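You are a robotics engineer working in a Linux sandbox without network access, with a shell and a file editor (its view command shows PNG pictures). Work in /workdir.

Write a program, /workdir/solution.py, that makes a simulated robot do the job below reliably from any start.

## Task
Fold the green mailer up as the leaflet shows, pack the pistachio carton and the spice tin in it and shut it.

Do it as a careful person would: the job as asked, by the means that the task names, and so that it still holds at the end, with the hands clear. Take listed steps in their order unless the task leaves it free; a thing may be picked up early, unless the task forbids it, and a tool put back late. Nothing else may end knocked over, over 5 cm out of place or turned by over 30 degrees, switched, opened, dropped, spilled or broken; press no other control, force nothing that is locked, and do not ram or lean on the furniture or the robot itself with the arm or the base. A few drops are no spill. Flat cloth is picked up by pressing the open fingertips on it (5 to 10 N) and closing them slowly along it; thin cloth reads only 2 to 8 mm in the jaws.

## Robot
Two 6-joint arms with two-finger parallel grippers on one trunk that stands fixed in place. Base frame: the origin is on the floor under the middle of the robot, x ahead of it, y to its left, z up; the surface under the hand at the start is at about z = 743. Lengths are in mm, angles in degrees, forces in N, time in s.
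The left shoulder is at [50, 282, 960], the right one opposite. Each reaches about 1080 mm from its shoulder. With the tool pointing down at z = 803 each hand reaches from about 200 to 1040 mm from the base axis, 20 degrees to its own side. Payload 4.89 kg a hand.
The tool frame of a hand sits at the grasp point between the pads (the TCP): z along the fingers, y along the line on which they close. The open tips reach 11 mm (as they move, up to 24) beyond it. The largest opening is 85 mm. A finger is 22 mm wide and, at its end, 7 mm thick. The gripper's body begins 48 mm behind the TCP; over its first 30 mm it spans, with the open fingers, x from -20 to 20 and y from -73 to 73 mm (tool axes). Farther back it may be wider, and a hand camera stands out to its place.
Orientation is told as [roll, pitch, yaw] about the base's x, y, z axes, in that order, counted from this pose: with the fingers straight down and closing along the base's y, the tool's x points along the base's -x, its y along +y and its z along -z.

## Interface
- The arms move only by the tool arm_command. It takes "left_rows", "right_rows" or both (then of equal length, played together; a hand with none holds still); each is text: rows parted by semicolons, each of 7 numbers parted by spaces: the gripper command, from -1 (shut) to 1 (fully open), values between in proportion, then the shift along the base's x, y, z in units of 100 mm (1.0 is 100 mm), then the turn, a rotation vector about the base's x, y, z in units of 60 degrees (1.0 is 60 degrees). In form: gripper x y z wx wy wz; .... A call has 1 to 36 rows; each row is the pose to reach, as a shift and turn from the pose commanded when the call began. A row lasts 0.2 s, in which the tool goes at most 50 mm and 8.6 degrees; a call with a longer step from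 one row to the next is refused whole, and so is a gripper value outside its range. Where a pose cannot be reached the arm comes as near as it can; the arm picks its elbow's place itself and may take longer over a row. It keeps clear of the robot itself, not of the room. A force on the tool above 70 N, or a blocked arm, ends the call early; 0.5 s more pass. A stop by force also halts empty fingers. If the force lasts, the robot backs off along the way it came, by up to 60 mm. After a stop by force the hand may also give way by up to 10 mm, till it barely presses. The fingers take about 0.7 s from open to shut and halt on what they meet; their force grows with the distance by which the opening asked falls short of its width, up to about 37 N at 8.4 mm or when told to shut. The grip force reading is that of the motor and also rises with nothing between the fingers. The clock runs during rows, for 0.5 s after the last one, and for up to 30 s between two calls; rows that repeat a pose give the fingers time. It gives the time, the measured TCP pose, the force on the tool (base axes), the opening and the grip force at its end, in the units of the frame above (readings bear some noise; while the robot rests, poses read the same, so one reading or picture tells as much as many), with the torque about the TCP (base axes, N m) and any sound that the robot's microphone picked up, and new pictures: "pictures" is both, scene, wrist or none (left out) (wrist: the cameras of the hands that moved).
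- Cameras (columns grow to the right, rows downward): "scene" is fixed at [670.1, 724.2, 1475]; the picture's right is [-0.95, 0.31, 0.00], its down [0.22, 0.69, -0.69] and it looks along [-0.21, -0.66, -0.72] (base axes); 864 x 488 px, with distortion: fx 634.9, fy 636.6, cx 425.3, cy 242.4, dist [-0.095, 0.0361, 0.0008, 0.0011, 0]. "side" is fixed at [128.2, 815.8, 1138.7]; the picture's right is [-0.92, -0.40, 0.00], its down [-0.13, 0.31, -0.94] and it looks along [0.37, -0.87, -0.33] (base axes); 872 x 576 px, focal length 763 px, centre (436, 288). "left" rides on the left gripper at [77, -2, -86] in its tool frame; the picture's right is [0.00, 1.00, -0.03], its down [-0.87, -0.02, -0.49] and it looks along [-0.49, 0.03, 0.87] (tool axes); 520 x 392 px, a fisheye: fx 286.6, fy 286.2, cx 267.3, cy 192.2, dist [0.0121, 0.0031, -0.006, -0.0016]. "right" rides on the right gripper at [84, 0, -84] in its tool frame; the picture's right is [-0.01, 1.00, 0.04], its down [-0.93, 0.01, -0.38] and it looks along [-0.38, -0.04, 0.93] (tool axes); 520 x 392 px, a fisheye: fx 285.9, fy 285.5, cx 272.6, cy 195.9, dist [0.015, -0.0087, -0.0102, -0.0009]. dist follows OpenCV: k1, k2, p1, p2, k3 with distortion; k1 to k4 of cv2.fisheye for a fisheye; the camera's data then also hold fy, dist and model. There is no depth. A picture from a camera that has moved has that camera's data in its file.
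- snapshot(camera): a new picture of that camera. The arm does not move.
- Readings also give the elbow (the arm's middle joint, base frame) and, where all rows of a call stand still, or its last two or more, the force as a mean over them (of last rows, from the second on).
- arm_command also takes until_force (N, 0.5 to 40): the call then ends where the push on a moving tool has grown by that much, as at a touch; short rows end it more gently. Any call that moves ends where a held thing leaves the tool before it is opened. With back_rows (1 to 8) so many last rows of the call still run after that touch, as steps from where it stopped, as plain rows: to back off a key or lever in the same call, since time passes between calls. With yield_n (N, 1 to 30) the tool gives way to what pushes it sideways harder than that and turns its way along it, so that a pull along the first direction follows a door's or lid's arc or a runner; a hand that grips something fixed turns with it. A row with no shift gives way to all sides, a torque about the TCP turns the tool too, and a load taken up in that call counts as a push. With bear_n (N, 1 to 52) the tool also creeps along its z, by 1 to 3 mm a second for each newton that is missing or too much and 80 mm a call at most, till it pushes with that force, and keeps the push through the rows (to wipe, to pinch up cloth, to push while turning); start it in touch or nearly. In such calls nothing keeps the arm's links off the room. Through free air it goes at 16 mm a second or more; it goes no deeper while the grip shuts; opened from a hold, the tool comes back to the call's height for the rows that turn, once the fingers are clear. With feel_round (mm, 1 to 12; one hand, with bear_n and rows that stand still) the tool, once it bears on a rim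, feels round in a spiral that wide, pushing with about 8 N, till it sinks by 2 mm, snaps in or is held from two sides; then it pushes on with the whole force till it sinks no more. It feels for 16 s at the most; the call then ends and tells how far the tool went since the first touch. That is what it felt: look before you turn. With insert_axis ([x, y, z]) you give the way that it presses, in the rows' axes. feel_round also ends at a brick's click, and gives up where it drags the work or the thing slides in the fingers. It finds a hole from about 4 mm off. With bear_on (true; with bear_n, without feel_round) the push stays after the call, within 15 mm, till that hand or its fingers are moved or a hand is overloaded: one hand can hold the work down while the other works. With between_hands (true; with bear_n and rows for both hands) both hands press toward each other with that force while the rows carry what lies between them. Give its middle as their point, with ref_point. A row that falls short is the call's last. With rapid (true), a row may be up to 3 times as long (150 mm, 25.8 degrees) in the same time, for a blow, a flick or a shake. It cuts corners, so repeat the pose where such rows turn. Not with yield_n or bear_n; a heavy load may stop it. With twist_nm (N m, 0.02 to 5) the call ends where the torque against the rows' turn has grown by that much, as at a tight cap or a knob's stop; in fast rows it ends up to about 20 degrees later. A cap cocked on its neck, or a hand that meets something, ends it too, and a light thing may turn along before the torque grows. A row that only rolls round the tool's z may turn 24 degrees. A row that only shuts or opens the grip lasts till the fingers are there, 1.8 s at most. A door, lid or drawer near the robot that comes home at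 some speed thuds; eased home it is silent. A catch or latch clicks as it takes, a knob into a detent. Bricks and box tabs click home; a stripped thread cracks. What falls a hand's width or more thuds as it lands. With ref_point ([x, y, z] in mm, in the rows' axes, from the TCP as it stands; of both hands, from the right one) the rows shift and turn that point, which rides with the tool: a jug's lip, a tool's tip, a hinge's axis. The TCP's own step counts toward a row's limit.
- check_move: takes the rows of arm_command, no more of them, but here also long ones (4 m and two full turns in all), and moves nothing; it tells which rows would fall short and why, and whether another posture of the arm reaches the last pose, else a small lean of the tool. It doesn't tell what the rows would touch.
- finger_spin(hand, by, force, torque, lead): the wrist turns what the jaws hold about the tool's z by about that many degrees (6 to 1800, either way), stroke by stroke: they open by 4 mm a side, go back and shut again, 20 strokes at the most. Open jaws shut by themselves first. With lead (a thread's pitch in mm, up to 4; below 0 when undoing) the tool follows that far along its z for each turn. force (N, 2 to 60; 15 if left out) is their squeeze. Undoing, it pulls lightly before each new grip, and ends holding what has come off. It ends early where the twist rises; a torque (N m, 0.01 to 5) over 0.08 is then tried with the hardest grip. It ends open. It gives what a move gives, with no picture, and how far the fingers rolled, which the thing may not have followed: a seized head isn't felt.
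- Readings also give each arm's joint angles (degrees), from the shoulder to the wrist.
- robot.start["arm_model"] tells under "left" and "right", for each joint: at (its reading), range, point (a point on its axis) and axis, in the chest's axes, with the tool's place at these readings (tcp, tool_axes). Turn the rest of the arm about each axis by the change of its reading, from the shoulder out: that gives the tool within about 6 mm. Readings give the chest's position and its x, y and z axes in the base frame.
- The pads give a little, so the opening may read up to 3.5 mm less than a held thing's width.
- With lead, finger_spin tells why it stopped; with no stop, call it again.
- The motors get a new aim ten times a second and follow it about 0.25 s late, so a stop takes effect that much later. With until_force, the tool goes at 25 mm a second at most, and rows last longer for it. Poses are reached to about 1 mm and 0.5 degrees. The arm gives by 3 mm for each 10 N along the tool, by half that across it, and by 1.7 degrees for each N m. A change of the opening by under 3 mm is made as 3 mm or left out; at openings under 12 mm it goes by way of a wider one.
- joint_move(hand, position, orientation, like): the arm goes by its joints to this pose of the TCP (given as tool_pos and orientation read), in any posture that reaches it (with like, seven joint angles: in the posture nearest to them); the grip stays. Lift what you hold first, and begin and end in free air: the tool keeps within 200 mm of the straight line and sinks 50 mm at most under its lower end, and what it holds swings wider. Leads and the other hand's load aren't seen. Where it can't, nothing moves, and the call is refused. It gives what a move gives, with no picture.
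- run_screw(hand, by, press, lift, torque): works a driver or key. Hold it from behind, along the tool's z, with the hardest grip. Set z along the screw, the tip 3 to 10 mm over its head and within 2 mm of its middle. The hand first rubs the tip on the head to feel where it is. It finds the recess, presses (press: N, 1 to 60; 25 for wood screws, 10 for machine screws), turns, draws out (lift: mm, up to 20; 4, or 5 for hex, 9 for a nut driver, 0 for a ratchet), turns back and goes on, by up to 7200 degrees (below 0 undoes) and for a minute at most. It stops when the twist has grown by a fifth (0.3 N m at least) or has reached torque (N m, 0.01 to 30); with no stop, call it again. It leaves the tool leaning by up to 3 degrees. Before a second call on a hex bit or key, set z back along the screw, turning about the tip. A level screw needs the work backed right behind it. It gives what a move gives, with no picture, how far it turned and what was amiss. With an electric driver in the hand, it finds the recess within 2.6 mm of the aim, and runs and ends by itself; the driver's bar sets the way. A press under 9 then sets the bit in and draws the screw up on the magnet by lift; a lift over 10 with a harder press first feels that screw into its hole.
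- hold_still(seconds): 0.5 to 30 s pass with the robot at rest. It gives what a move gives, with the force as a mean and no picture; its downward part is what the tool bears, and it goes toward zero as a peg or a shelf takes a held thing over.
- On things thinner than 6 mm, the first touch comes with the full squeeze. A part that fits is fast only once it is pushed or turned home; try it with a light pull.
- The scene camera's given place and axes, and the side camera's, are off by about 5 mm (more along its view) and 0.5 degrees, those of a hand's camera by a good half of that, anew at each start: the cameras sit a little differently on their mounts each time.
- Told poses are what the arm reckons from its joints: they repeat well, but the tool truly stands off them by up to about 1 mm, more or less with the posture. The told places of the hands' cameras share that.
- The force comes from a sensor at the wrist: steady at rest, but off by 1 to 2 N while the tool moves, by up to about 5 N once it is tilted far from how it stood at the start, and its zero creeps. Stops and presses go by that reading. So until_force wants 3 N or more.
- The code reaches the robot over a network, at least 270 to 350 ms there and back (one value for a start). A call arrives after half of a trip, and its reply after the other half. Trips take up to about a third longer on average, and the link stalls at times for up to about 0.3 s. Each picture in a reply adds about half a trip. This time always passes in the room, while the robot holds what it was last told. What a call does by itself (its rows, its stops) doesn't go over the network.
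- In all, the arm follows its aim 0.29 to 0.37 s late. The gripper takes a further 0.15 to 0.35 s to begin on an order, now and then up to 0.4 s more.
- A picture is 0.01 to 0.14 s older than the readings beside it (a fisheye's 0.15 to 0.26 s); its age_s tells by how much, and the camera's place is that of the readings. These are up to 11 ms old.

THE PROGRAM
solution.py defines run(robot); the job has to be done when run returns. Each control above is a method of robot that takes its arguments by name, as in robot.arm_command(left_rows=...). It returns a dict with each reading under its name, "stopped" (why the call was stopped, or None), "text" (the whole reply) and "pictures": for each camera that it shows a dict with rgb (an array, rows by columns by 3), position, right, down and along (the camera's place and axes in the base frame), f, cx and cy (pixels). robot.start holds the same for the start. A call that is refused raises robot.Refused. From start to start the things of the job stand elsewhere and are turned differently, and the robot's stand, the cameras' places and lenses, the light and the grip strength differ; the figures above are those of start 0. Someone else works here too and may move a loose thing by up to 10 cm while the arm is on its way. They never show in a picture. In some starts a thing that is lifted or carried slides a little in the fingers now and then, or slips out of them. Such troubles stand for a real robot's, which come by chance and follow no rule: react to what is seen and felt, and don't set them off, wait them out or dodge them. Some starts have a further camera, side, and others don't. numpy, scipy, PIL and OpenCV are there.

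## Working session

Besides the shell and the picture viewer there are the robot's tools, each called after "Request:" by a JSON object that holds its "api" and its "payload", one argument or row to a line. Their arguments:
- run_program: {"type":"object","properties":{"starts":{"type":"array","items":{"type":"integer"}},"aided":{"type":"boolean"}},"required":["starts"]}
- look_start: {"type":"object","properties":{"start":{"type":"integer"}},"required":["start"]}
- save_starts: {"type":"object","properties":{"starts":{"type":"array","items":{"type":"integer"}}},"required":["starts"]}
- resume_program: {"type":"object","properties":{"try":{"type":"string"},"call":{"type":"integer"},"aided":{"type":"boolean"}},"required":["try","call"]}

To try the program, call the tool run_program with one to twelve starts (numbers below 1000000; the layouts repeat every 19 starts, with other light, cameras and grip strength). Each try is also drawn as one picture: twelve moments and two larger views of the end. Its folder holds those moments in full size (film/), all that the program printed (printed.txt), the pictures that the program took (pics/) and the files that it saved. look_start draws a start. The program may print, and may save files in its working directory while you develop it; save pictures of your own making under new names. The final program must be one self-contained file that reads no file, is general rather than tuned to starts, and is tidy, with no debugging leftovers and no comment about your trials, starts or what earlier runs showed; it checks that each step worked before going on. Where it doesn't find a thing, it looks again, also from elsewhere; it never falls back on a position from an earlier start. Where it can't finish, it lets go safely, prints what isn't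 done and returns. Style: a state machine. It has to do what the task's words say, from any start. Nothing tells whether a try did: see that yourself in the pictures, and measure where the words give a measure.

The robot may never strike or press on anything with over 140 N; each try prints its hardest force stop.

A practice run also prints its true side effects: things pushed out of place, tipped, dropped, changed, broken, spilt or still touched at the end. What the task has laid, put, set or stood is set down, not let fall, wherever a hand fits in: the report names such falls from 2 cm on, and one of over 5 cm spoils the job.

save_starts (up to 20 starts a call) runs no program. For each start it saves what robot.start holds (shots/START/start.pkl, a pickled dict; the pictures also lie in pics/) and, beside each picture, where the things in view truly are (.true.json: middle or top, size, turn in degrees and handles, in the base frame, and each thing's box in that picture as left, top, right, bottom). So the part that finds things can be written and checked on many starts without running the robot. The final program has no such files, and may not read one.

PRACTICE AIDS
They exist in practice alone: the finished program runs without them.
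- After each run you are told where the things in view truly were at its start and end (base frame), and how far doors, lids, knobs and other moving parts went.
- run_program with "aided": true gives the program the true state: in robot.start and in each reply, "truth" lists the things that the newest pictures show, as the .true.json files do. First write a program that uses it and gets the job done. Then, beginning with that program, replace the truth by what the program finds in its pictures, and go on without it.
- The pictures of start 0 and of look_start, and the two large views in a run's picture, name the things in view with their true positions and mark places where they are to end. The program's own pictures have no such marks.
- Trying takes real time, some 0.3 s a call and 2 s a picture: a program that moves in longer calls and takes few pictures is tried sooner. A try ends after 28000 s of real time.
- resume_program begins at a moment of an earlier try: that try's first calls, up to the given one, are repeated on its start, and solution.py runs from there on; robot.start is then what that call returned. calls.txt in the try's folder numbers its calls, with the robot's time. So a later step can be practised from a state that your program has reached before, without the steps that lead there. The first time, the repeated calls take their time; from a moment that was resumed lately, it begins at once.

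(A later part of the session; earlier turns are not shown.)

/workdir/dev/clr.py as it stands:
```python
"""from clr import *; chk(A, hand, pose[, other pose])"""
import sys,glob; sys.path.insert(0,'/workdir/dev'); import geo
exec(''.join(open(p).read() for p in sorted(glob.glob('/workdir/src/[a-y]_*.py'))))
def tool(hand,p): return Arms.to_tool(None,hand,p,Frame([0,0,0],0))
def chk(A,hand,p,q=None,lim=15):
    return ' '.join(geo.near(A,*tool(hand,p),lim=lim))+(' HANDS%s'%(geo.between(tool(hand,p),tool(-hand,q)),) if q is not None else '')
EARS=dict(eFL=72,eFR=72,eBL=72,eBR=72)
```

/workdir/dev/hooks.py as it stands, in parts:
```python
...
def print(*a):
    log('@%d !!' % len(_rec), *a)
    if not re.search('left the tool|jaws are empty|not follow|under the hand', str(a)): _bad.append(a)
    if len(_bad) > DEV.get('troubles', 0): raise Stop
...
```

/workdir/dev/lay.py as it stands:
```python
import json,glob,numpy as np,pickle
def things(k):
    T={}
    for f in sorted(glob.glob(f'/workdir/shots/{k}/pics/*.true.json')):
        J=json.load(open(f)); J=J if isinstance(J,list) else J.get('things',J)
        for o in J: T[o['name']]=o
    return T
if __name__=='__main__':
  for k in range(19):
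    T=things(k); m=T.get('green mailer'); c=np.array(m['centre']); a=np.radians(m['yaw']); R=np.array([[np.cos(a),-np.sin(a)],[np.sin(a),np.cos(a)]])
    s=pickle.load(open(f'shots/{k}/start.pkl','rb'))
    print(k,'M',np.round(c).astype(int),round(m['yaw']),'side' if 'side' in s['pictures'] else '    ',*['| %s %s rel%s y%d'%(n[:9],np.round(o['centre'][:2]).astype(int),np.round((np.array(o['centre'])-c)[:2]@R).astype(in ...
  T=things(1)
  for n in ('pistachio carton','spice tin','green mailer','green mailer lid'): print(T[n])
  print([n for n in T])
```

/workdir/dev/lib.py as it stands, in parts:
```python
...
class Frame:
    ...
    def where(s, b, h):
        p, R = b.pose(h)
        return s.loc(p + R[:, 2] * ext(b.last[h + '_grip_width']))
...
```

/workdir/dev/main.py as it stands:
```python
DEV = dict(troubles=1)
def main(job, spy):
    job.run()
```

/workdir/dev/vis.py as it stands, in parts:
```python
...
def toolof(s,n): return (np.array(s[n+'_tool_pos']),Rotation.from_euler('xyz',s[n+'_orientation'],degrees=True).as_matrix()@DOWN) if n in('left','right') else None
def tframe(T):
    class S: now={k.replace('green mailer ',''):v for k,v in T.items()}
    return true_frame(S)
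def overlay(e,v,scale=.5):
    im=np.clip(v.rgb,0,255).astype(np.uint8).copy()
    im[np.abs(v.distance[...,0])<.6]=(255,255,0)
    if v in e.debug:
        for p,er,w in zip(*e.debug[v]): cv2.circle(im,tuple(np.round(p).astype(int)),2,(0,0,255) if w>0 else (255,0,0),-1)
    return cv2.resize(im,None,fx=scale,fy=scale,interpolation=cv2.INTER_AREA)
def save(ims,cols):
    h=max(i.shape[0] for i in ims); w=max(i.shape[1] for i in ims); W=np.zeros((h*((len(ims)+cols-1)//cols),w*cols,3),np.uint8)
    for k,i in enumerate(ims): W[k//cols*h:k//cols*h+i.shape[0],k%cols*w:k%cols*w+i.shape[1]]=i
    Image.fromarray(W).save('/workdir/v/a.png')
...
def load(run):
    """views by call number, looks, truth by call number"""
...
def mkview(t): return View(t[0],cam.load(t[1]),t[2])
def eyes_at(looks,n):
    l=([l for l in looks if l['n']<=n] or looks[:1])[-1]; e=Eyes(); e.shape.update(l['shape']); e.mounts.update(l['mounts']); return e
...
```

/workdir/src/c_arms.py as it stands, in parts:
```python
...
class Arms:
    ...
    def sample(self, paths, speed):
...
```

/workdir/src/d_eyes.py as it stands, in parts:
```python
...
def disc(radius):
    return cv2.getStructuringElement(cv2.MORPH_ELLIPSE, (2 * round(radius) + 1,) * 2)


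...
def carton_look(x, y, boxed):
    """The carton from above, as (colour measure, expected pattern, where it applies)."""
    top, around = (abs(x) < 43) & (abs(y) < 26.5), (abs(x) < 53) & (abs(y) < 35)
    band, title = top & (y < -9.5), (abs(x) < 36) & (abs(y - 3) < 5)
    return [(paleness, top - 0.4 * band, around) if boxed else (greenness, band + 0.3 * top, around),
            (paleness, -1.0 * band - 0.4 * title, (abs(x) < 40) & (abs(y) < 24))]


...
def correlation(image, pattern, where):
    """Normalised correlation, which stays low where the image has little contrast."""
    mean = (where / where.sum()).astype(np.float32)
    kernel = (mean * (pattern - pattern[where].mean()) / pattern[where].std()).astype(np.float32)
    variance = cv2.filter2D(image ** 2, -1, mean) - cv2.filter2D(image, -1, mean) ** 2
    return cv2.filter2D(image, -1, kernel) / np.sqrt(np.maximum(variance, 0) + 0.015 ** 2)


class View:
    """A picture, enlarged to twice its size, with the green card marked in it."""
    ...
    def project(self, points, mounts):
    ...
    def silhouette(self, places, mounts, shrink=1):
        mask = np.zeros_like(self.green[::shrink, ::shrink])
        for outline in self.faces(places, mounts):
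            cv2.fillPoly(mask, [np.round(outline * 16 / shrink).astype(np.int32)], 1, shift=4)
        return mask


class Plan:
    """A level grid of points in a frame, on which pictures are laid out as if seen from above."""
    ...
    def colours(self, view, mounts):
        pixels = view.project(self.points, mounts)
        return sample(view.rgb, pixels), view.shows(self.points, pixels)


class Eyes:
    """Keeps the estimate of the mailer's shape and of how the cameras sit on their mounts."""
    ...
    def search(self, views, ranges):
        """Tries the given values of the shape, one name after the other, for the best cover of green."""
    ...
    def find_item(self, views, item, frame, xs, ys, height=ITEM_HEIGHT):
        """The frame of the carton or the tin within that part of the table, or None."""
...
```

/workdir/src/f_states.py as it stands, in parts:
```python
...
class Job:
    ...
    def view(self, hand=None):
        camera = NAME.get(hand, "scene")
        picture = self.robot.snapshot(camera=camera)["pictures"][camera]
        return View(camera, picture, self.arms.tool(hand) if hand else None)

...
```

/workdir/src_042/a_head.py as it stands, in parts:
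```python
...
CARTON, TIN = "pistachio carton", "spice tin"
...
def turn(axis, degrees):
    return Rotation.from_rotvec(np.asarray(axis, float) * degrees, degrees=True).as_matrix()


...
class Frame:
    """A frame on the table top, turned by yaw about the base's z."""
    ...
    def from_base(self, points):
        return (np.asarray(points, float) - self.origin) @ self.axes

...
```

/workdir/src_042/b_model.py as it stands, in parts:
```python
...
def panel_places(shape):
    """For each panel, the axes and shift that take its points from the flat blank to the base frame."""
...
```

```bash
cd /workdir && cat dev/show.py; cat dev/kin.py | head -80; cat dev/nominal.py; cat dev/kscan.py
```

```text
"""show.py [run] [from:to] [draw n,n,..]"""
import sys,pickle,glob,os,re
sys.path.insert(0,'/workdir/dev'); import geo, numpy as np
from scipy.spatial.transform import Rotation
from PIL import Image
SHORT = {'front wall':'F','back wall':'B','lid':'Lid','tuck flap':'T','left lid wing':'WL','right lid wing':'WR','left front ear':'eFL','right front ear':'eFR','left back ear':'eBL','right back ear':'eBR','left outer wall':'oL','left wall top':'tL','left inner wall':'iL','right outer wall':'oR','right wall top':'tR','right inner wall':'iR'}
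def rundir(k):
    if '/' in str(k): return '/workdir/runs/%03d_start%s'%(int(k.split('/')[0]),k.split('/')[1])
    k=int(k)
    ds=sorted(glob.glob('/workdir/runs/*'),key=lambda d:int(os.path.basename(d).split('_')[0]))
    return ds[k] if k<0 else [d for d in ds if int(os.path.basename(d).split('_')[0])==k][0]
if __name__=='__main__':
    a=sys.argv[1:]+['']*3; d=rundir(a[0] or -1); lo,hi=[int(v) for v in (a[1] or '0:9999').split(':')]; dr=[int(v) for v in a[2].split(',') if v]
    rec=pickle.load(open(d+'/rec.pkl','rb')); A={}; shown={}; ims=[]; last=None; lasttag=''; f=lambda v,p=0:','.join('%.*f'%(p,x) for x in np.round(v,p)+0.)
    for r in rec:
        T=r['truth']; rep=r['rep']; o,yaw=r['frame']; R=geo.rot(geo.Z,yaw)
        for n,k in SHORT.items():
            if n in T: A[k]=T[n]['now']
        if 'green mailer' in T and T['green mailer']['tilt']<4:
            Ry=geo.rot(geo.Z,T['green mailer']['yaw'])
            for k,full,src,sg in (('F','front wall','front ear',-1),('B','back wall','back ear',1),('Lid','lid','lid wing',1)):
                v=[Ry.T@np.array(T[sd+src]['axis'])*q*sg for sd,q in (('left ',1),('right ',-1)) if sd+src in T]
                if v and full not in T: v=np.mean(v,0); A[k]=(np.degrees(np.arctan2(v[2],v[1]*sg))+90)%360-90-(A.get('B',0) if k=='Lid' else 0)
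        if not lo<=r['n']<=hi and r['n'] not in dr: continue
        if 'left_tool_pos' not in rep: continue
        m=T.get('green mailer'); s=''; om,Rm=o,R
        if m:
            e=np.r_[(R.T@(np.array(m['centre'])-o))[:2],m['yaw']-yaw,m['tilt']]
            if np.abs(e).max()>1.5: om=np.r_[m['centre'][:2],o[2]]; Rm=geo.rot(geo.Z,m['yaw'])
            if last is None or np.abs(e-last).max()>.9: s+=' M(%s)'%f(e); last=e
        H={}; t=''
        for h,n in ((-1,'left'),(1,'right')):
            Q=Rotation.from_euler('xyz',rep[n+'_orientation'],degrees=True).as_matrix()@np.diag([-1.,1,-1]); g=min(85,rep[n+'_grip_width']); p=np.array(rep[n+'_tool_pos'])
            H[h]=(Rm.T@(p-om),Rm.T@Q,g)
            if h in r['hands']: t+=' %s(%s g%.0f F%s %s)'%(n[0].upper(),f(R.T@(p+Q[:,2]*geo.ext(g)-o)),g,f(R.T@rep[n+'_wrist_force']),' '.join(geo.near(A,*H[h],lim=1.5)) if A else '')
        b=geo.between(H[1],H[-1])
        if b[0]<20: t+=' HANDS%s'%(b,)
        ch=' '.join('%s=%.0f'%(k,v) for k,v in A.items() if abs(v-shown.get(k,0))>=1.5); shown.update({k:v for k,v in A.items() if abs(v-shown.get(k,0))>=1.5})
        extra=[l for l in rep['text'].split('\n') if not re.match(r'(t:|stops so far|left_|right_|chest|left joints|right joints)',l)]
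        if lo<=r['n']<=hi and (ch or s or extra or os.environ.get('ALL') or 'HANDS' in t) and not (r['tag'].startswith('pry') and not os.environ.get('ALL')): print(r['n'],(r['tag'] if r['tag']!=lasttag else '')+t,ch+s,*[l[:75] for l in extra]); lasttag=r['tag']
        if r['n'] in dr:
            ims.append(np.vstack([geo.draw(A,[H[-1],H[1]],az,el,text=str(r['n']),size=380,scale=.9) for az,el in ((-90,12),(0,12))]))
    if ims: Image.fromarray(np.hstack(ims)).save('/workdir/v/a.png')
"""offline arm model: fk, ik, capsule distances"""
import sys,pickle; sys.path.insert(0,'/workdir/dev')
from clr import *
AM=pickle.load(open('/workdir/shots/0/start.pkl','rb'))['arm_model']; CH=np.array([0,0,960.])
def fk(h,q):
    m=AM[NAME[h]]; R=np.eye(3); t=CH.copy(); P=[]; A=[]; ax=np.array(m['axis']); Q=Rotation.from_rotvec(ax*np.radians(np.array(q)-m['at'])[:,None]).as_matrix()
    for p,a,r in zip(np.array(m['point']),ax,Q): P.append(R@p+t); A.append(R@a); t=R@(p-r@p)+t; R=R@r
    return np.array(P),np.array(A),R@m['tcp']+t,R@np.array(m['tool_axes']).T
def ik(h,p,R,q):
    q=np.array(q,float)
    for _ in range(40):
        P,A,t,Q=fk(h,q); e=np.r_[p-t,200*Rotation.from_matrix(R@Q.T).as_rotvec()]
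        if np.abs(e).max()<.5: break
        J=np.vstack([np.cross(A,t-P).T,200*A.T]); d=J.T@np.linalg.solve(J@J.T+100*np.eye(6),e); q+=np.degrees(d)*min(1,.3/np.abs(d).max())
    return q,np.abs(e).max()
def segs(h,q):
    P,A,t,R=fk(h,q); z=R[:,2]; w3=t-242*z; u=lambda v:v/np.linalg.norm(v)
    return dict(up=(P[1],P[3]+u(P[5]-P[4])*130),fore=(P[3],P[4]),w1=(P[4]-40*u(P[5]-P[4]),P[5]),w2=(P[5]-20*u(w3-P[5]),w3),w3=(w3-20*z,t-110*z),cam=(t-110*z,t-95*z+75*R[:,0]))
S=np.linspace(0,1,14)[:,None]
def gap(a,b):
    return min((round(np.linalg.norm((s[0]+S*(s[1]-s[0]))[:,None]-(r[0]+S*(r[1]-r[0])),axis=2).min()),n,m) for n,s in a.items() for m,r in b.items())
def own(h,q):
    s=segs(h,q); b=np.array([60,-420*h,960.])
    return gap({k:s[k] for k in('w1','w2','w3','cam')},{'up':s['up'],'base':(b-[0,0,300],b)}),gap({k:s[k] for k in('w3','cam')},{'fore':s['fore']})
if __name__=='__main__':
    import show
    for k,ns in (('43/8',[107,108]),('43/14',[157,158]),('43/2',[138])):
        rec=pickle.load(open(show.rundir(k)+'/rec.pkl','rb'))
        for n in ns:
            q={h:rec[n-1]['rep'][NAME[h]+'_joint angles'] for h in NAME}; print(k,n,gap(segs(-1,q[-1]),segs(1,q[1])),own(-1,q[-1]),own(1,q[1]),np.round(q[-1]),np.round(q[1]))
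    for k in ('42','43/5','43/9','43/0'):
        rec=[r for r in pickle.load(open(show.rundir(k)+'/rec.pkl','rb')) if 'left_joint angles' in r['rep']]
        print(k,sorted((gap(segs(-1,r['rep']['left_joint angles']),segs(1,r['rep']['right_joint angles'])),r['tag'][:12]) for r in rec)[:3])
"""writes dev/main.py that scans the nominal waypoints with check_move. args: group regex, layouts"""
import sys,pickle,re; sys.path.insert(0,'/workdir/dev')
from clr import *
class Fake(Arms):
    def __init__(s): s.p={h:PARK.copy() for h in NAME}; s.rec=[]; s.clicks=0; s.reading={'left_gripper_force':20,'right_gripper_force':20}; s.k=0
    def sent(s,h): return s.p[h].copy()
    at=sent
    def opening(s,h): return 55
    def force(s,h):
        s.k+=1; return np.zeros(3)
    def settle(s,*a): pass
    def move_both(s,paths,**o):
        tag=sys._getframe(1); tag=(tag.f_back if tag.f_code.co_name in('move','both') else tag).f_code.co_name
        for i in range(max(map(len,paths.values()))):
            for h,p in paths.items(): s.p[h]=np.array(p[min(i,len(p)-1)])
            s.rec.append((tag,s.p[LEFT],s.p[RIGHT]))
        if tag=='tuck_inner_wall' and len(paths)==2: s.clicks+=2
        return False
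class H(Hands):
    def hold(s,h,spot,f): s.arms.move(h,spot)
    def pry(s,h,hinge,o,l,a,f,p): return Hands.pry(s,h,hinge,o,l,a,0,p)
def walls(h):
    h.hold_floor(RIGHT,camera=0); h.fold_back_wall(LEFT,8,90,40); h.hold_side_panel(RIGHT); h.fold_front_wall(LEFT,22,148); h.fold_back_wall(LEFT,22,143,65)
def ears(h):
    for k in NAME: h.hold_side_panel(-k); h.fold_ears(k,146)
    h.lift(LEFT); h.fold_front_wall(LEFT,40,88); h.fold_back_wall(LEFT,45,95,65)
def rais(h,k): h.hold_floor(-k); h.crease_side(k); h.bend_side(k,(0,22),(0,60),(78,56),(30,26))
def tuck(h,k):
    h.hold_floor(-k,-55 if k==LEFT else 0); h.stand_side(k,35)
    if k==LEFT: h.square_walls(-k)
    h.crease_rim(k); h.tuck_inner_wall(k,False)
def pack(h):
    h.set_down(RIGHT,TIN_SPOT,88); h.arms.move(RIGHT,pose(5,-12,135,grip=85)); h.push_tin_aside(RIGHT,12,16,56); h.park(); h.set_down(LEFT,shifted(CARTON_SPOT,x=17),88); h.arms.move(LEFT,pose(5,-12,135,grip=85))
def lid(h): h.hold_rim(RIGHT); h.crease_flap(LEFT); h.park(); h.tuck_wings(); h.shut_lid(LEFT)
G={'1creaseL':lambda h:(h.crease_back_wall(LEFT),h.crease_front_wall(LEFT)),'1creaseR':lambda h:(h.crease_back_wall(RIGHT),h.crease_front_wall(RIGHT)),'1walls':walls,'2ears':ears,
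 '2raiseL':lambda h:rais(h,LEFT),'2raiseR':lambda h:rais(h,RIGHT),'2tuckL':lambda h:tuck(h,LEFT),'2tuckR':lambda h:tuck(h,RIGHT),'2pack':pack,'2lid':lid,'2lidR':lambda h:(h.tuck_wings(),h.shut_lid(RIGHT))}
P={}
for n,g in G.items():
    if not re.search(sys.argv[1],n): continue
    a=Fake(); h=H(a); g(h); h.park(); R=a.rec; W=np.array([np.r_[l[:6],r[:6]] for _,l,r in R])*([1,1,1,2,5,5]*2); keep={0,len(R)-1}
    def rdp(i,j):
        if j-i<2: return
        d=W[j]-W[i]; t=np.clip((W[i:j]-W[i])@d/(d@d+1e-9),0,1); e=np.linalg.norm(W[i:j]-W[i]-t[:,None]*d,axis=1); k=i+e.argmax()
        if e.max()>18: keep.add(k); rdp(i,k); rdp(k,j)
    rdp(0,len(R)-1); P[n]=[(R[k][0],R[k][1].round().tolist(),R[k][2].round().tolist()) for k in sorted(keep)]
print({n:len(p) for n,p in P.items()})
L=pickle.load(open('/workdir/dev/lays.pkl','rb')); WP={}
for k in eval(sys.argv[2]):
    w=Frame(L[k][0],L[k][1]).moved(y=FROM_EDGE)
    for hand in NAME:
        while np.linalg.norm(w.origin[:2]-[60,-420*hand])<FROM_SHOULDER: w=w.moved(x=-10*hand)
    j=Job.__new__(Job); j.table=w.moved(y=-FROM_EDGE); j.bring_to_workplace=lambda:0; j.move_away()
    WP[k]={'1':(w.origin.round().tolist(),w.yaw),'2':(j.workplace.origin.round().tolist(),j.workplace.yaw)}
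open('/workdir/dev/main.py','w').write('DEV={}\nP=%r\nWP=%r\n'%(P,WP)+'''
def main(job, spy):
    a = job.arms; out = []
    for k, w in WP.items():
        for n, path in P.items():
            a.frame = Frame(*w[n[0]])
            for i in range(0, len(path), 7):
                part = [('park', PARK, PARK)] + path[i:i + 7]
                try: t = spy.r.check_move(**{NAME[h] + '_rows': '; '.join(a.row_text(h, a.to_tool(h, np.array(p[1 if h == LEFT else 2], float))) for p in part) for h in NAME})['text']
                except spy.Refused as e: t = 'REFUSED %s' % e
                out.append((k, n, part, t))
    pickle.dump(out, open('scan.pkl', 'wb'))
''')
pickle.dump((P,WP),open('/tmp/nom.pkl','wb'))
import sys,pickle; sys.path.insert(0,'/workdir/dev')
from kin import *
P,WP=pickle.load(open('/tmp/nom.pkl','rb'))
for k,w in WP.items():
    out=[]
    for n,path in P.items():
        fr=Frame(*w[n[0]]); q={h:AM[NAME[h]]['at'] for h in NAME}; worst={}
        def note(key,bad,txt):
            if bad>worst.get(key,(0,))[0]: worst[key]=(bad,txt)
        for i,p in enumerate([('park',PARK,PARK)]+path):
            for h in NAME:
                q[h],e=ik(h,*Arms.to_tool(None,h,np.array(p[1 if h<0 else 2],float),fr)[:2],q[h]); t='%s %s%d'%(NAME[h][0],p[0][:9],i)
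                note('elb',q[h][3]-153,'elbow%.0f %s'%(q[h][3],t)); note('far',25-q[h][3]+e,'far%.0f %s'%(q[h][3],t)); note('j7',abs(q[h][6])-165,'j7 %.0f %s'%(q[h][6],t)); note('j6',abs(q[h][5]-90)-72,'j6 %.0f %s'%(q[h][5],t))
            g=gap(segs(-1,q[-1]),segs(1,q[1])); note('gap',(135 if 'up' in g else 108)-g[0],'%s %s%d'%(g,p[0][:9],i))
        if worst: out.append(n+': '+', '.join(t for _,t in worst.values()))
    print(k,[(*map(int,v[0][:2]),int(v[1])) for v in w.values()],' | '.join(out))
```

```bash
cd /workdir && ls runs/044_start0; python3 - <<'E'
import pickle,collections,numpy as np
S=pickle.load(open('runs/044_start0/scan.pkl','rb'))
print(repr(S[0][3][:300]))
for s in S:
    if 'short' in s[3] and 'row' in s[3][:200] and s[3]!=S[0][3]: print(repr(s[3][:700])); break
L=pickle.load(open('dev/lays.pkl','rb'))
import json
for k in range(19):
    T={o['name']:o for o in json.load(open(f'shots/{k}/pics/000_scene.true.json'))} if False else None
    print(k,[np.round(v).tolist() if not isinstance(v,dict) else {a[:4]:np.round(b).tolist() for a,b in v.items()} for v in L[k]])
r=pickle.load(open('runs/045_start8/rec.pkl','rb'))
for n in (13,14,15,19,20,23,26,27,30): 
    x=r[n-1]; print(n,x['tag'],x['frame'],x['rep'].get('right_tool_pos'),x['rep'].get('right_joint angles'),x['rep'].get('left_joint angles'))
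print(pickle.load(open('shots/0/start.pkl','rb'))['arm_model']['left'])
E
```

```text
calls.txt
film
film.png
log.txt
looks.pkl
printed.txt
rec.pkl
scan.pkl
solution.py
'every row is in reach'
'left hand would fall short: row 8 (row 8: joint 3 at its end (1 is at the shoulder); short by 39.0 mm and 0.0 degrees; no clear posture reaches the last pose from here; it does with the tool turned by [-22.0, -18.0, 9.0] degrees about the base axes)'
0 [[331.0, 2.0, 743.0], -89.0, {'gree': [0, 178], 'pist': [-331, 145], 'spic': [308, 143]}, -52.0]
1 [[293.0, -9.0, 750.0], -79.0, {'gree': [0, 194], 'pist': [-341, 248], 'spic': [300, 196], 'mail': [4, 600]}, -85.0]
2 [[290.0, 69.0, 739.0], -81.0, {'gree': [0, 234], 'pist': [-363, 183], 'spic': [292, 156]}, -39.0]
3 [[288.0, -9.0, 747.0], -92.0, {'gree': [0, 182], 'pist': [-270, 198], 'spic': [367, 153]}, -61.0]
4 [[370.0, -76.0, 742.0], -87.0, {'gree': [0, 154], 'pist': [-411, 179], 'spic': [250, 197]}, -113.0]
5 [[472.0, -100.0, 736.0], -80.0, {'gree': [0, 182], 'pist': [-400, 179], 'spic': [244, 156]}, -60.0]
6 [[514.0, -60.0, 746.0], -58.0, {'gree': [0, 150], 'pist': [-269, 92], 'spic': [349, 184]}, -67.0]
7 [[360.0, -201.0, 733.0], -100.0, {'gree': [0, 194], 'pist': [-417, 215], 'spic': [198, 212]}, -67.0]
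8 [[549.0, -159.0, 742.0], -59.0, {'gree': [0, 202], 'pist': [-337, 210], 'spic': [207, 193]}, -12.0]
9 [[259.0, -66.0, 747.0], -87.0, {'gree': [0, 186], 'pist': [-267, 175], 'spic': [265, 138], 'mail': [50, 580], 'pres': [444, 678]}, -73.0]
10 [[415.0, 97.0, 740.0], -75.0, {'gree': [0, 158], 'pist': [-374, 184], 'spic': [282, 214]}, -97.0]
11 [[430.0, 20.0, 734.0], -99.0, {'gree': [0, 234], 'pist': [-248, 230], 'spic': [333, 191]}, -126.0]
12 [[386.0, -141.0, 746.0], -102.0, {'gree': [0, 146], 'pist': [-340, 129], 'spic': [303, 200]}, -106.0]
13 [[325.0, -37.0, 749.0], -92.0, {'gree': [0, 134], 'pist': [-298, 222], 'spic': [387, 161]}, -68.0]
14 [[256.0, -225.0, 736.0], -101.0, {'gree': [0, 166], 'pist': [-322, 199], 'spic': [247, 175]}, -55.0]
15 [[397.0, -188.0, 730.0], -96.0, {'gree': [0, 174], 'pist': [-351, 160], 'spic': [256, 123]}, -52.0]
16 [[319.0, -118.0, 749.0], -99.0, {'gree': [0, 210], 'pist': [-308, 171], 'spic': [290, 210]}, -119.0]
17 [[326.0, -108.0, 733.0], -98.0, {'gree': [0, 150], 'pist': [-315, 200], 'spic': [296, 174]}, -111.0]
18 [[397.0, -182.0, 748.0], -89.0, {'gree': [0, 162], 'pist': [-366, 204], 'spic': [211, 157]}, -49.0]
13 settle<feel_height (array([722.31073796, -54.87637212, 739.64296602]), -11.95987623167456) [844.3, -81.3, 823.8] [14.3, 59.6, 0.0, 46.6, 106.4, 89.8, -123.8] [28.5, 38.9, 0.0, 86.1, 125.1, 89.6, 46.6]
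14 park<find_mailer (array([722.31073796, -54.87637212, 739.64296602]), -11.95987623167456) [882.0, -69.2, 953.4] [14.5, 71.6, 0.0, 3.5, 75.4, 90.1, 11.4] [27.9, 26.1, 0.0, 86.1, 112.1, 89.9, 175.4]
15 park<find_mailer (array([722.31073796, -54.87637212, 739.64296602]), -11.95987623167456) [881.8, -69.3, 954.1] [14.5, 71.5, 0.0, 3.7, 75.5, 90.1, 11.4] [27.8, 26.0, 0.0, 86.2, 112.1, 89.9, 175.3]
19 park<find_mailer (array([722.31073796, -54.87637212, 739.64296602]), -11.95987623167456) [882.8, -68.5, 940.7] [14.7, 70.4, 0.0, 7.9, 78.5, 90.5, 11.6] [27.1, 25.8, 0.0, 86.8, 112.6, 88.9, 175.0]
20 settle<park (array([722.31073796, -54.87637212, 739.64296602]), -11.95987623167456) [882.8, -68.5, 940.8] [14.7, 70.4, 0.0, 7.9, 78.5, 90.5, 11.6] [27.1, 25.8, 0.0, 86.8, 112.6, 88.9, 175.0]
23 park<find_mailer (array([722.31073796, -54.87637212, 739.64296602]), -11.95987623167456) [853.4, -72.8, 920.7] [13.8, 68.8, 0.0, 12.4, 74.2, 86.8, -149.2] [28.9, 28.6, 0.0, 89.8, 126.2, 92.3, 22.1]
26 view<find_mailer (array([722.31073796, -54.87637212, 739.64296602]), -11.95987623167456) None None None
27 park<find_mailer (array([722.31073796, -54.87637212, 739.64296602]), -11.95987623167456) [855.9, -81.2, 928.7] [12.9, 72.3, 0.0, 4.0, 68.3, 85.5, -148.7] [31.4, 26.7, 0.0, 91.1, 127.9, 95.1, 27.7]
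30 park<find_mailer (array([722.31073796, -54.87637212, 739.64296602]), -11.95987623167456) [856.8, -88.5, 934.0] [12.1, 72.4, 0.0, 3.0, 67.1, 84.4, -148.2] [33.7, 25.3, 0.0, 91.5, 128.5, 98.1, 32.6]
{'at': [4.33, 14.12, 0.0, 94.06, 108.12, 90.0, 4.32], 'range': [[-170.0, 170.0], [-95.0, 112.0], [0.0, 0.0], [2.0, 164.0], [-66.0, 273.0], [-170.0, 170.0], [-175.0, 175.0]], 'point': [[60.0, 420.0, 0.0], [49.6, 282.4, 0.0], [49.6, 282.4, 0.0], [162.9, 405.2, 412.2], [534.2, 377.1, 289.9], [524.7, 250.4, 289.9], [624.3, 242.9, 189.8]], 'axis': [[0.0, 0.0, -1.0], [0.0755, 0.9971, 0.0], [0.0, 0.0, 0.0], [0.0755, 0.9971, 0.0], [-0.0755, -0.9971, 0.0], [0.9971, -0.0755, -0.0011], [0.0011, -0.0001, 1.0]], 'slides': [False, False, False, False, False, False, False], 'tcp': [624.1, 242.9, 47.7], 'tool_axes': [[-1.0, 0.0001, 0.0011], [0.0001, 1.0, 0.0001], [-0.0011, 0.0001, -1.0]]}
```

```bash
cd /workdir && cat > /tmp/t.py <<'E'
import sys; sys.path.insert(0,'/workdir/dev')
from vis import *
V,looks,TT=load('45/7'); print({n:v[0] for n,v in V.items()})
e=eyes_at(looks,50); tab=Frame(*looks[-1]['table']); ims=[]
for n in [n for n,v in V.items() if v[0]=='left' and 20<n<40]:
    v=mkview(V[n]); p=e.find_item([v],CARTON,tab,(-560,520),(-40,400)); print(n,e.item_score,p and tab.from_base(p.origin).round())
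    im=overlay(e,v); c=v.project(np.array(TT[55][CARTON]['centre'],float),e.mounts)/2; cv2.circle(im,tuple(c.astype(int)),3,(255,0,0),-1); ims.append(im)
print(TT[55][CARTON])
save(ims,2)
E
python3 /tmp/t.py
```

```text
{3: 'left', 4: 'right', 5: 'scene', 16: 'right', 17: 'left', 20: 'right', 21: 'left', 24: 'right', 25: 'left', 28: 'right', 29: 'left', 34: 'right', 35: 'left', 42: 'right', 43: 'left', 46: 'right', 47: 'left', 52: 'right', 53: 'left'}
21 0.4613258460960766 None
25 0.5327168667670523 None
29 0.6222433973066878 [-421.  218.    0.]
35 0.6257130958066128 [-384.  225.    0.]
{'name': 'pistachio carton', 'centre': [644.0, 173.0, 742.0], 'size': [88.0, 54.0, 18.0], 'yaw': 10.0, 'tilt': 0, 'foot_top_z': [733.0, 751.0]}
```

View /workdir/v/a.png

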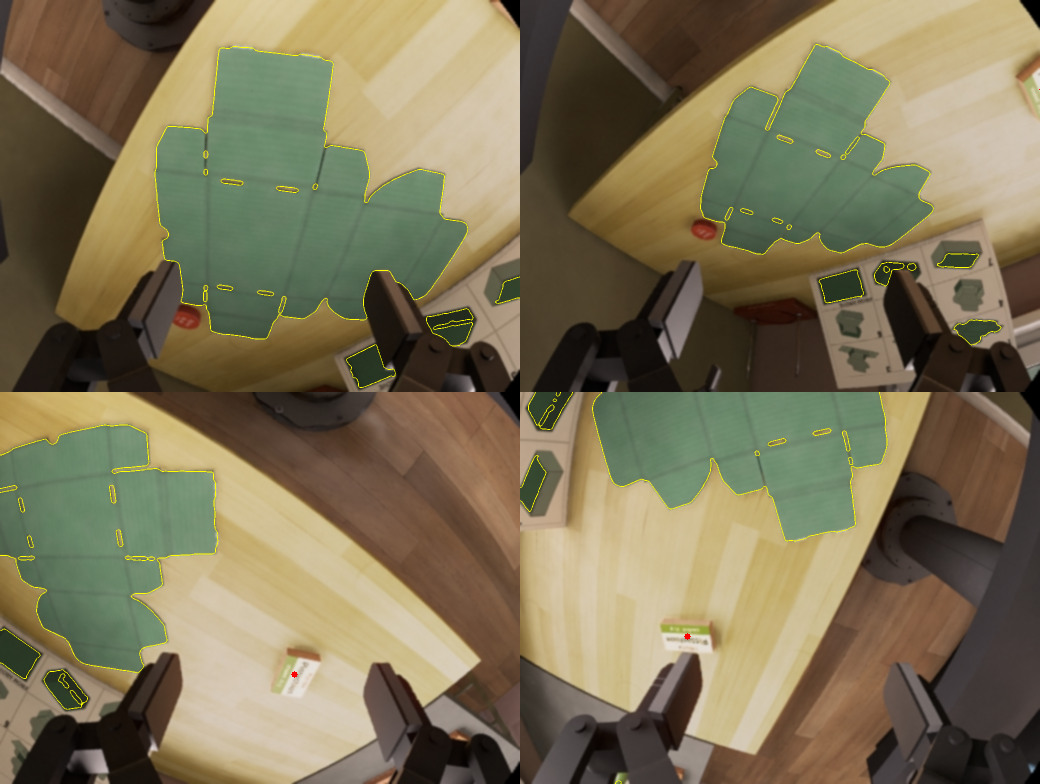

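Request:
{"api": "save_starts", "payload": {
  "starts": [19,20,21,22,23,24,25,26,27,28,29,30,31,32,33,34,35,36,37,38]
}}

```text
shots/19: start.pkl, pics/000_scene.true.json, pics/000_right.true.json, pics/000_left.true.json, pics/000_side.true.json
shots/20: start.pkl, pics/000_scene.true.json, pics/000_right.true.json, pics/000_left.true.json, pics/000_side.true.json
shots/21: start.pkl, pics/000_scene.true.json, pics/000_right.true.json, pics/000_left.true.json, pics/000_side.true.json
shots/22: start.pkl, pics/000_scene.true.json, pics/000_right.true.json, pics/000_left.true.json, pics/000_side.true.json
shots/23: start.pkl, pics/000_scene.true.json, pics/000_right.true.json, pics/000_left.true.json, pics/000_side.true.json
shots/24: start.pkl, pics/000_scene.true.json, pics/000_right.true.json, pics/000_left.true.json, pics/000_side.true.json
shots/25: start.pkl, pics/000_scene.true.json, pics/000_right.true.json, pics/000_left.true.json, pics/000_side.true.json
shots/26: start.pkl, pics/000_scene.true.json, pics/000_right.true.json, pics/000_left.true.json, pics/000_side.true.json
shots/27: start.pkl, pics/000_scene.true.json, pics/000_right.true.json, pics/000_left.true.json, pics/000_side.true.json
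shots/28: start.pkl, pics/000_scene.true.json, pics/000_right.true.json, pics/000_left.true.json, pics/000_side.true.json
shots/29: start.pkl, pics/000_scene.true.json, pics/000_right.true.json, pics/000_left.true.json, pics/000_side.true.json
shots/30: start.pkl, pics/000_scene.true.json, pics/000_right.true.json, pics/000_left.true.json, pics/000_side.true.json
shots/31: start.pkl, pics/000_scene.true.json, pics/000_right.true.json, pics/000_left.true.json, pics/000_side.true.json
shots/32: start.pkl, pics/000_scene.true.json, pics/000_right.true.json, pics/000_left.true.json, pics/000_side.true.json
shots/33: start.pkl, pics/000_scene.true.json, pics/000_right.true.json, pics/000_left.true.json, pics/000_side.true.json
shots/34: start.pkl, pics/000_scene.true.json, pics/000_right.true.json, pics/000_left.true.json, pics/000_side.true.json
shots/35: start.pkl, pics/000_scene.true.json, pics/000_right.true.json, pics/000_left.true.json, pics/000_side.true.json
shots/36: start.pkl, pics/000_scene.true.json, pics/000_right.true.json, pics/000_left.true.json, pics/000_side.true.json
shots/37: start.pkl, pics/000_scene.true.json, pics/000_right.true.json, pics/000_left.true.json, pics/000_side.true.json
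shots/38: start.pkl, pics/000_scene.true.json, pics/000_right.true.json, pics/000_left.true.json, pics/000_side.true.json
```

```bash
cd /workdir && cat > dev/itemset.py <<'E'
"""collects (view, eyes, truth) samples for the item detector; shows rectified carton patches"""
import sys,os; sys.path.insert(0,'/workdir/dev')
from vis import *
def samples(item,cams=('left','right'),runs=('45/7','45/2','45/14','43/0','43/5','43/9','43/8')):
    for k in sorted(map(int,os.listdir('/workdir/shots'))):
        s=pickle.load(open(f'/workdir/shots/{k}/start.pkl','rb')); T={}
        for f in glob.glob(f'/workdir/shots/{k}/pics/*.true.json'):
            j=json.load(open(f)); T.update({o['name']:o for o in (j if isinstance(j,list) else [v for v in j.values() if isinstance(v,list)][0])})
        if item not in T: continue
        fr=tframe(T); e=Eyes(); e.shape.update(x=fr.origin[0],y=fr.origin[1],z=fr.origin[2],yaw=fr.yaw)
        for c in cams: yield 's%d%s'%(k,c[0]),View(c,s['pictures'][c],toolof(s,c)),e,T[item]
    for r in runs:
        V,looks,TT=load(r); last={}
        for n,t in V.items():
            if t[0] in cams and item in TT[n] and n>25 and n-last.get(t[0],-99)>60 or r=='45/7' and n in(29,47): last[t[0]]=n; yield '%s@%d'%(r,n),mkview(t),eyes_at(looks,n+1),TT[n][item]
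def iframe(o,e): return Frame([*o['centre'][:2],e.shape['z']],o['yaw'])
def seen(v,e,o,r=45):
    return Plan(iframe(o,e),(-r,r+1),(-30,31),15,16).colours(v,e.mounts)[1].all()
if __name__=='__main__':
    ims=[]
    for name,v,e,o in samples(CARTON,('left',)):
        if seen(v,e,o):
            im=np.clip(Plan(iframe(o,e),(-62,62),(-45,45),1,o['size'][2]).colours(v,e.mounts)[0],0,255).astype(np.uint8)[::-1].copy()
            cv2.putText(im,name,(0,9),0,.33,(0,0,255)); ims.append(im)
    print(len(ims)); save(ims,8)
E
python3 dev/itemset.py
```

```text
32
```

View /workdir/v/a.png

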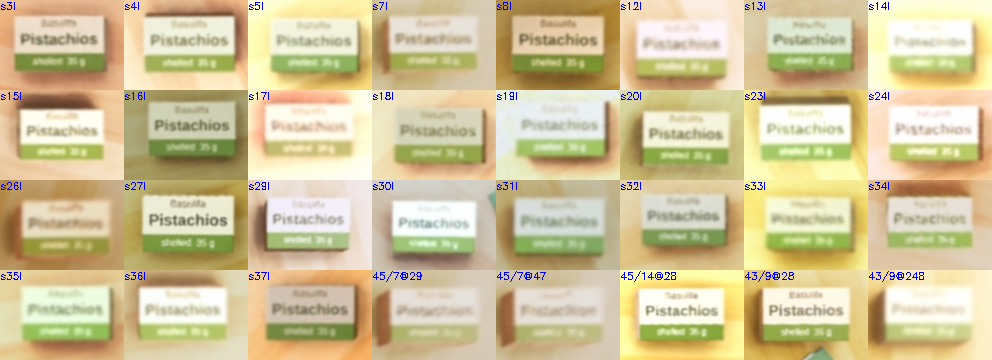

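```bash
cd /workdir && cat > /tmp/t.py <<'E'
import sys; sys.path.insert(0,'/workdir/dev')
from itemset import *
L=pickle.load(open('/workdir/dev/lays.pkl','rb'))
D=[]
for name,v,e,o in samples(CARTON):
    k=int(re.search(r'(?:s|/)(\d+)',name)[1])%19; tab=Frame([*L[k][0][:2],e.shape['z']],L[k][1])
    if not seen(v,e,o) and len(D)%3: continue
    plan=Plan(tab,(-560,520),(-40,400),3,16); rgb,shown=plan.colours(v,e.mounts)
    mailer=sample(cv2.dilate(v.silhouette(panel_places(e.shape),e.mounts),disc(3)),v.project(plan.points,e.mounts))>0
    if not (shown&~mailer).any(): continue
    rgb[mailer]=np.median(rgb[shown&~mailer],axis=0)
    d=np.linalg.norm(plan.points[...,:2]-o['centre'][:2],axis=2)
    D.append((name,rgb,cv2.erode(shown.astype(np.uint8),disc(10))>0,d<15,d>60,seen(v,e,o)))
pickle.dump(D,open('/tmp/D.pkl','wb')); print(len(D))
E
python3 /tmp/t.py; cat > /tmp/u.py <<'E'
import sys; sys.path.insert(0,'/workdir/dev')
from vis import *
import itertools
D=pickle.load(open('/tmp/D.pkl','rb'))
def corr(image,pattern,where):
    mean=(where/where.sum()).astype(np.float32); kernel=(mean*(pattern-pattern[where].mean())/pattern[where].std()).astype(np.float32)
    return cv2.filter2D(image,-1,kernel),np.maximum(cv2.filter2D(image**2,-1,mean)-cv2.filter2D(image,-1,mean)**2,0)
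def blue(rgb): r,g,b=np.moveaxis(rgb,-1,0); return (2*b-r-g)/(r+g+b+40)
def parts(x,y):
    top,around=(abs(x)<43)&(abs(y)<26.5),(abs(x)<53)&(abs(y)<35); band,title=top&(y<-9.5),(abs(x)<36)&(abs(y-3)<5); ins=(abs(x)<40)&(abs(y)<24)
    return dict(g=(greenness,band+.3*top,around),p=(paleness,-1.*band-.4*title,ins),r=(rosiness,-1.*band-.1*top,around),b=(blue,top-1.4*band,around))
t=np.arange(-22,23)*3; grid=np.array(np.meshgrid(t,t)); C=[(c,f) for c in('gp','gpr','gpb','prb','gb','pr','gprb') for f in(.015,.008,.004)]; R={c:([],[]) for c in C}
for name,rgb,whole,near,far,sn in D:
    best={c:np.full(near.shape,-1.) for c in C}; im=None
    for yaw in range(0,360,12):
        P=parts(*np.tensordot(turn(Z,-yaw)[:2,:2],grid,1)); im=im or {k:p[0](rgb) for k,p in P.items()}; S={k:corr(im[k],*p[1:]) for k,p in P.items()}
        N={(k,f):S[k][0]/np.sqrt(S[k][1]+f*f) for k in S for f in(.015,.008,.004)}
        for c,f in C: best[c,f]=np.maximum(best[c,f],whole*sum(N[k,f] for k in c)/len(c))
    for c in C:
        if sn: R[c][0].append((round(best[c][near].max(),2),name))
        R[c][1].append((round(best[c][far].max(),2),name))
for c in C: print(c,'true',*['%.2f %s'%v for v in sorted(R[c][0])[:3]],'| false',*['%.2f %s'%v for v in sorted(R[c][1])[-3:]])
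E
time python3 /tmp/u.py
```

```text
62
('gp', 0.015) true 0.51 s17l 0.57 43/9@247 0.57 43/9@45 | false 0.70 43/9@248 0.73 s18r 0.75 43/9@184
('gp', 0.008) true 0.53 s17l 0.62 43/9@247 0.62 43/9@45 | false 0.71 45/14@35 0.74 s18r 0.78 43/9@184
('gp', 0.004) true 0.54 s17l 0.63 43/9@247 0.63 43/9@45 | false 0.72 45/14@35 0.74 s18r 0.79 43/9@184
('gpr', 0.015) true 0.47 s17l 0.58 43/9@247 0.58 43/9@45 | false 0.69 43/9@248 0.72 s18r 0.76 43/9@184
('gpr', 0.008) true 0.49 s17l 0.63 43/9@45 0.64 43/9@247 | false 0.70 43/9@248 0.73 s18r 0.79 43/9@184
('gpr', 0.004) true 0.50 s17l 0.65 43/9@45 0.66 43/9@248 | false 0.71 43/9@248 0.74 s18r 0.80 43/9@184
('gpb', 0.015) true 0.58 s17l 0.60 43/9@247 0.60 43/9@45 | false 0.59 s4r 0.62 s34r 0.65 s18r
('gpb', 0.008) true 0.60 s17l 0.63 43/9@247 0.63 43/9@45 | false 0.62 s4r 0.64 s34r 0.67 s18r
('gpb', 0.004) true 0.60 s17l 0.64 43/9@247 0.64 43/9@45 | false 0.64 45/14@176 0.65 s34r 0.69 s18r
('prb', 0.015) true 0.63 s17l 0.67 43/9@247 0.67 43/9@45 | false 0.69 s14r 0.69 s18r 0.69 s34r
('prb', 0.008) true 0.65 s17l 0.71 43/9@109 0.71 43/9@247 | false 0.71 45/14@176 0.71 s14r 0.71 s34r
('prb', 0.004) true 0.65 s17l 0.72 43/9@45 0.73 43/9@109 | false 0.72 s34r 0.73 s14l 0.74 45/14@176
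('gb', 0.015) true 0.50 s17l 0.53 s19r 0.55 43/9@109 | false 0.53 43/9@45 0.55 43/9@109 0.55 s18r
('gb', 0.008) true 0.51 s17l 0.55 s19r 0.57 43/9@45 | false 0.54 45/14@176 0.56 43/9@109 0.60 s18r
('gb', 0.004) true 0.51 s17l 0.55 s19r 0.59 43/9@248 | false 0.55 45/14@35 0.57 43/9@109 0.62 s18r
('pr', 0.015) true 0.58 s17l 0.67 43/9@247 0.67 43/9@45 | false 0.71 43/9@248 0.75 s18r 0.78 43/9@184
('pr', 0.008) true 0.60 s17l 0.73 43/9@109 0.73 43/9@247 | false 0.74 s14r 0.76 s18r 0.78 43/9@184
('pr', 0.004) true 0.61 s17l 0.74 43/9@45 0.75 43/9@109 | false 0.75 s14r 0.77 s18r 0.80 43/9@184
('gprb', 0.015) true 0.53 s17l 0.60 43/9@247 0.60 43/9@45 | false 0.58 s34r 0.60 43/5@263 0.65 s18r
('gprb', 0.008) true 0.55 s17l 0.64 43/9@45 0.65 43/9@109 | false 0.61 s34r 0.62 43/5@263 0.68 s18r
('gprb', 0.004) true 0.56 s17l 0.65 43/9@45 0.67 43/9@109 | false 0.62 43/5@263 0.62 s34r 0.70 s18r
real	0m55.852s
user	0m55.570s
sys	0m0.404s
```

```bash
cd /workdir && cat > /tmp/v.py <<'E'
import sys; sys.path.insert(0,'/workdir/dev')
from vis import *
D=pickle.load(open('/tmp/D.pkl','rb')); t=np.arange(-22,23)*3; grid=np.array(np.meshgrid(t,t)); ims=[]
for name,rgb,whole,near,far,sn in D:
    if name in('s18r','43/9@184','43/9@248','45/14@35','s34r','s4r','43/5@263','45/14@176','s14r'):
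        s=np.max([whole*np.mean([correlation(m(rgb),p,w) for m,p,w in carton_look(*np.tensordot(turn(Z,-y)[:2,:2],grid,1),False)],0) for y in range(0,360,12)],0)*far
        r,c=np.unravel_index(s.argmax(),s.shape); im=np.clip(rgb*(.6+.4*whole[...,None]),0,255).astype(np.uint8); cv2.circle(im,(c,r),20,(255,0,0)); cv2.putText(im,name,(0,12),0,.45,(0,0,255)); ims.append(im)
save(ims,3)
E
python3 /tmp/v.py
```

```text
(no output)
```

View /workdir/v/a.png

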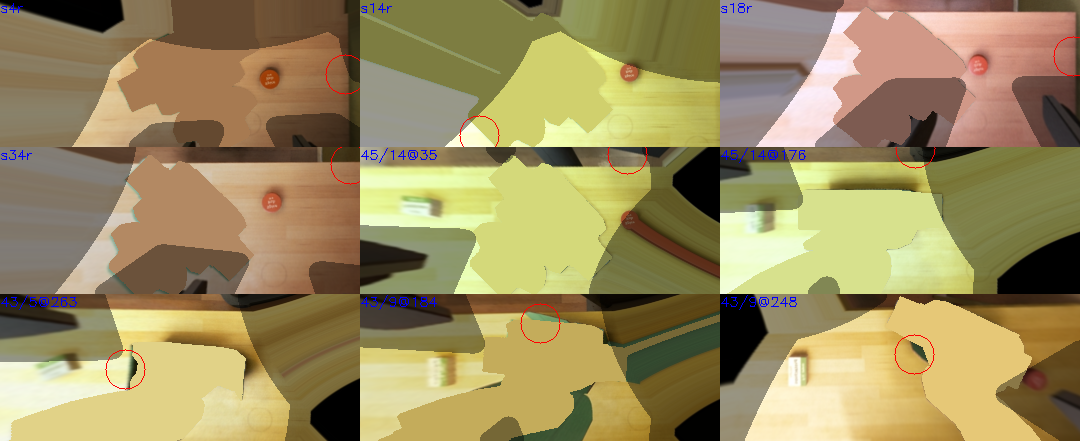

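```bash
cd /workdir && sed -i 's/disc(3)),v.project/disc(7)),v.project/; s/d<15,d>60,/d<15,(d>60)\&(plan.local[...,1]>25),/' /tmp/t.py && python3 /tmp/t.py && python3 - <<'E'
s=open('/tmp/u.py').read()
s=s.replace("[(c,f) for c in('gp','gpr','gpb','prb','gb','pr','gprb') for f in(.015,.008,.004)]","[(c,f,w) for c in('gpb','prb','gprb','Rpb','RpB') for f in(.015,.008) for w in(0,.5,1)]").replace("for f in(.015,.008,.004)}","for f in(.015,.008)}")
s=s.replace("for c,f in C: best[c,f]=np.maximum(best[c,f],whole*sum(N[k,f] for k in c)/len(c))","for c,f,w in C: best[c,f,w]=np.maximum(best[c,f,w],whole*((1-w)*sum(N[k,f] for k in c)/len(c)+w*np.min([N[k,f] for k in c],0)))")
s=s.replace("b=(blue,","R=(rosiness,-1.*band-.35*top,around),B=(blue,top-1.0*band-.2*title,around),b=(blue,")
open('/tmp/u.py','w').write(s)
E
python3 /tmp/u.py
```

```text
62
('gpb', 0.015, 0) true 0.58 s17l 0.60 43/9@247 0.60 43/9@45 | false 0.52 43/5@263 0.59 s4r 0.63 s18r
('gpb', 0.015, 0.5) true 0.43 s17l 0.52 43/9@247 0.52 43/9@45 | false 0.47 43/5@263 0.52 s4r 0.55 s18r
('gpb', 0.015, 1) true 0.31 s17l 0.43 45/7@29 0.43 45/7@47 | false 0.42 43/5@263 0.48 s18r 0.48 s4r
('gpb', 0.008, 0) true 0.60 s17l 0.63 43/9@247 0.63 43/9@45 | false 0.57 45/14@176 0.62 s4r 0.67 s18r
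('gpb', 0.008, 0.5) true 0.44 s17l 0.56 43/9@45 0.57 43/9@248 | false 0.49 43/5@263 0.55 s4r 0.61 s18r
('gpb', 0.008, 1) true 0.32 s17l 0.50 45/7@29 0.50 45/7@47 | false 0.45 43/5@263 0.49 s4r 0.56 s18r
('prb', 0.015, 0) true 0.63 s17l 0.67 43/9@247 0.67 43/9@45 | false 0.66 45/14@176 0.66 s18r 0.67 s14r
('prb', 0.015, 0.5) true 0.51 s17l 0.63 43/9@247 0.63 43/9@45 | false 0.56 s18r 0.56 s4r 0.60 s14r
('prb', 0.015, 1) true 0.40 s17l 0.61 43/9@109 0.61 43/9@247 | false 0.48 s18r 0.51 s4r 0.53 s14r
('prb', 0.008, 0) true 0.65 s17l 0.71 43/9@109 0.71 43/9@247 | false 0.69 s18r 0.70 s14r 0.71 45/14@176
('prb', 0.008, 0.5) true 0.52 s17l 0.67 s19r 0.69 43/9@109 | false 0.62 45/14@176 0.63 s14r 0.63 s18r
('prb', 0.008, 1) true 0.41 s17l 0.62 s19r 0.66 43/5@263 | false 0.57 s18r 0.58 s0l 0.58 s14r
('gprb', 0.015, 0) true 0.53 s17l 0.60 43/9@247 0.60 43/9@45 | false 0.51 43/5@263 0.57 s4r 0.65 s18r
('gprb', 0.015, 0.5) true 0.41 s17l 0.52 43/9@247 0.52 43/9@45 | false 0.47 43/5@263 0.52 s4r 0.55 s18r
('gprb', 0.015, 1) true 0.31 s17l 0.43 45/7@29 0.43 45/7@47 | false 0.42 43/5@263 0.48 s18r 0.48 s4r
('gprb', 0.008, 0) true 0.55 s17l 0.64 43/9@45 0.65 43/9@109 | false 0.55 45/14@176 0.60 s4r 0.68 s18r
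('gprb', 0.008, 0.5) true 0.42 s17l 0.57 43/9@248 0.57 43/9@45 | false 0.49 43/5@263 0.54 s4r 0.61 s18r
('gprb', 0.008, 1) true 0.32 s17l 0.50 45/7@29 0.50 45/7@47 | false 0.45 43/5@263 0.49 s4r 0.56 s18r
('Rpb', 0.015, 0) true 0.64 s17l 0.67 43/9@247 0.67 43/9@45 | false 0.63 45/14@176 0.63 s18r 0.64 s14r
('Rpb', 0.015, 0.5) true 0.53 s17l 0.62 43/9@247 0.63 43/9@45 | false 0.51 s4r 0.54 s14r 0.55 s18r
('Rpb', 0.015, 1) true 0.43 s17l 0.59 43/9@247 0.60 43/9@45 | false 0.46 s14l 0.48 43/5@263 0.48 s18r
('Rpb', 0.008, 0) true 0.66 s17l 0.70 43/9@45 0.71 43/9@247 | false 0.66 s14r 0.66 s18r 0.68 45/14@176
('Rpb', 0.008, 0.5) true 0.55 s17l 0.67 s19r 0.68 43/9@247 | false 0.56 s0l 0.57 s14r 0.61 s18r
('Rpb', 0.008, 1) true 0.45 s17l 0.62 s19r 0.66 43/5@263 | false 0.51 43/5@263 0.51 s0l 0.56 s18r
('RpB', 0.015, 0) true 0.63 s17l 0.67 43/9@45 0.68 43/9@247 | false 0.60 45/14@176 0.60 s18r 0.61 s14r
('RpB', 0.015, 0.5) true 0.53 s17l 0.62 s19r 0.63 43/9@247 | false 0.50 s4r 0.51 43/5@263 0.52 s14r
('RpB', 0.015, 1) true 0.43 s17l 0.58 s19r 0.59 43/9@247 | false 0.45 s4r 0.46 s14l 0.48 43/5@263
('RpB', 0.008, 0) true 0.65 s17l 0.70 s19r 0.71 43/9@247 | false 0.64 43/0@224 0.64 s18r 0.65 45/14@176
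('RpB', 0.008, 0.5) true 0.55 s17l 0.63 s19r 0.68 43/9@247 | false 0.53 45/14@35 0.55 s14r 0.56 s18r
('RpB', 0.008, 1) true 0.45 s17l 0.58 s19r 0.65 43/5@171 | false 0.49 43/0@224 0.49 s14r 0.50 43/5@263
```

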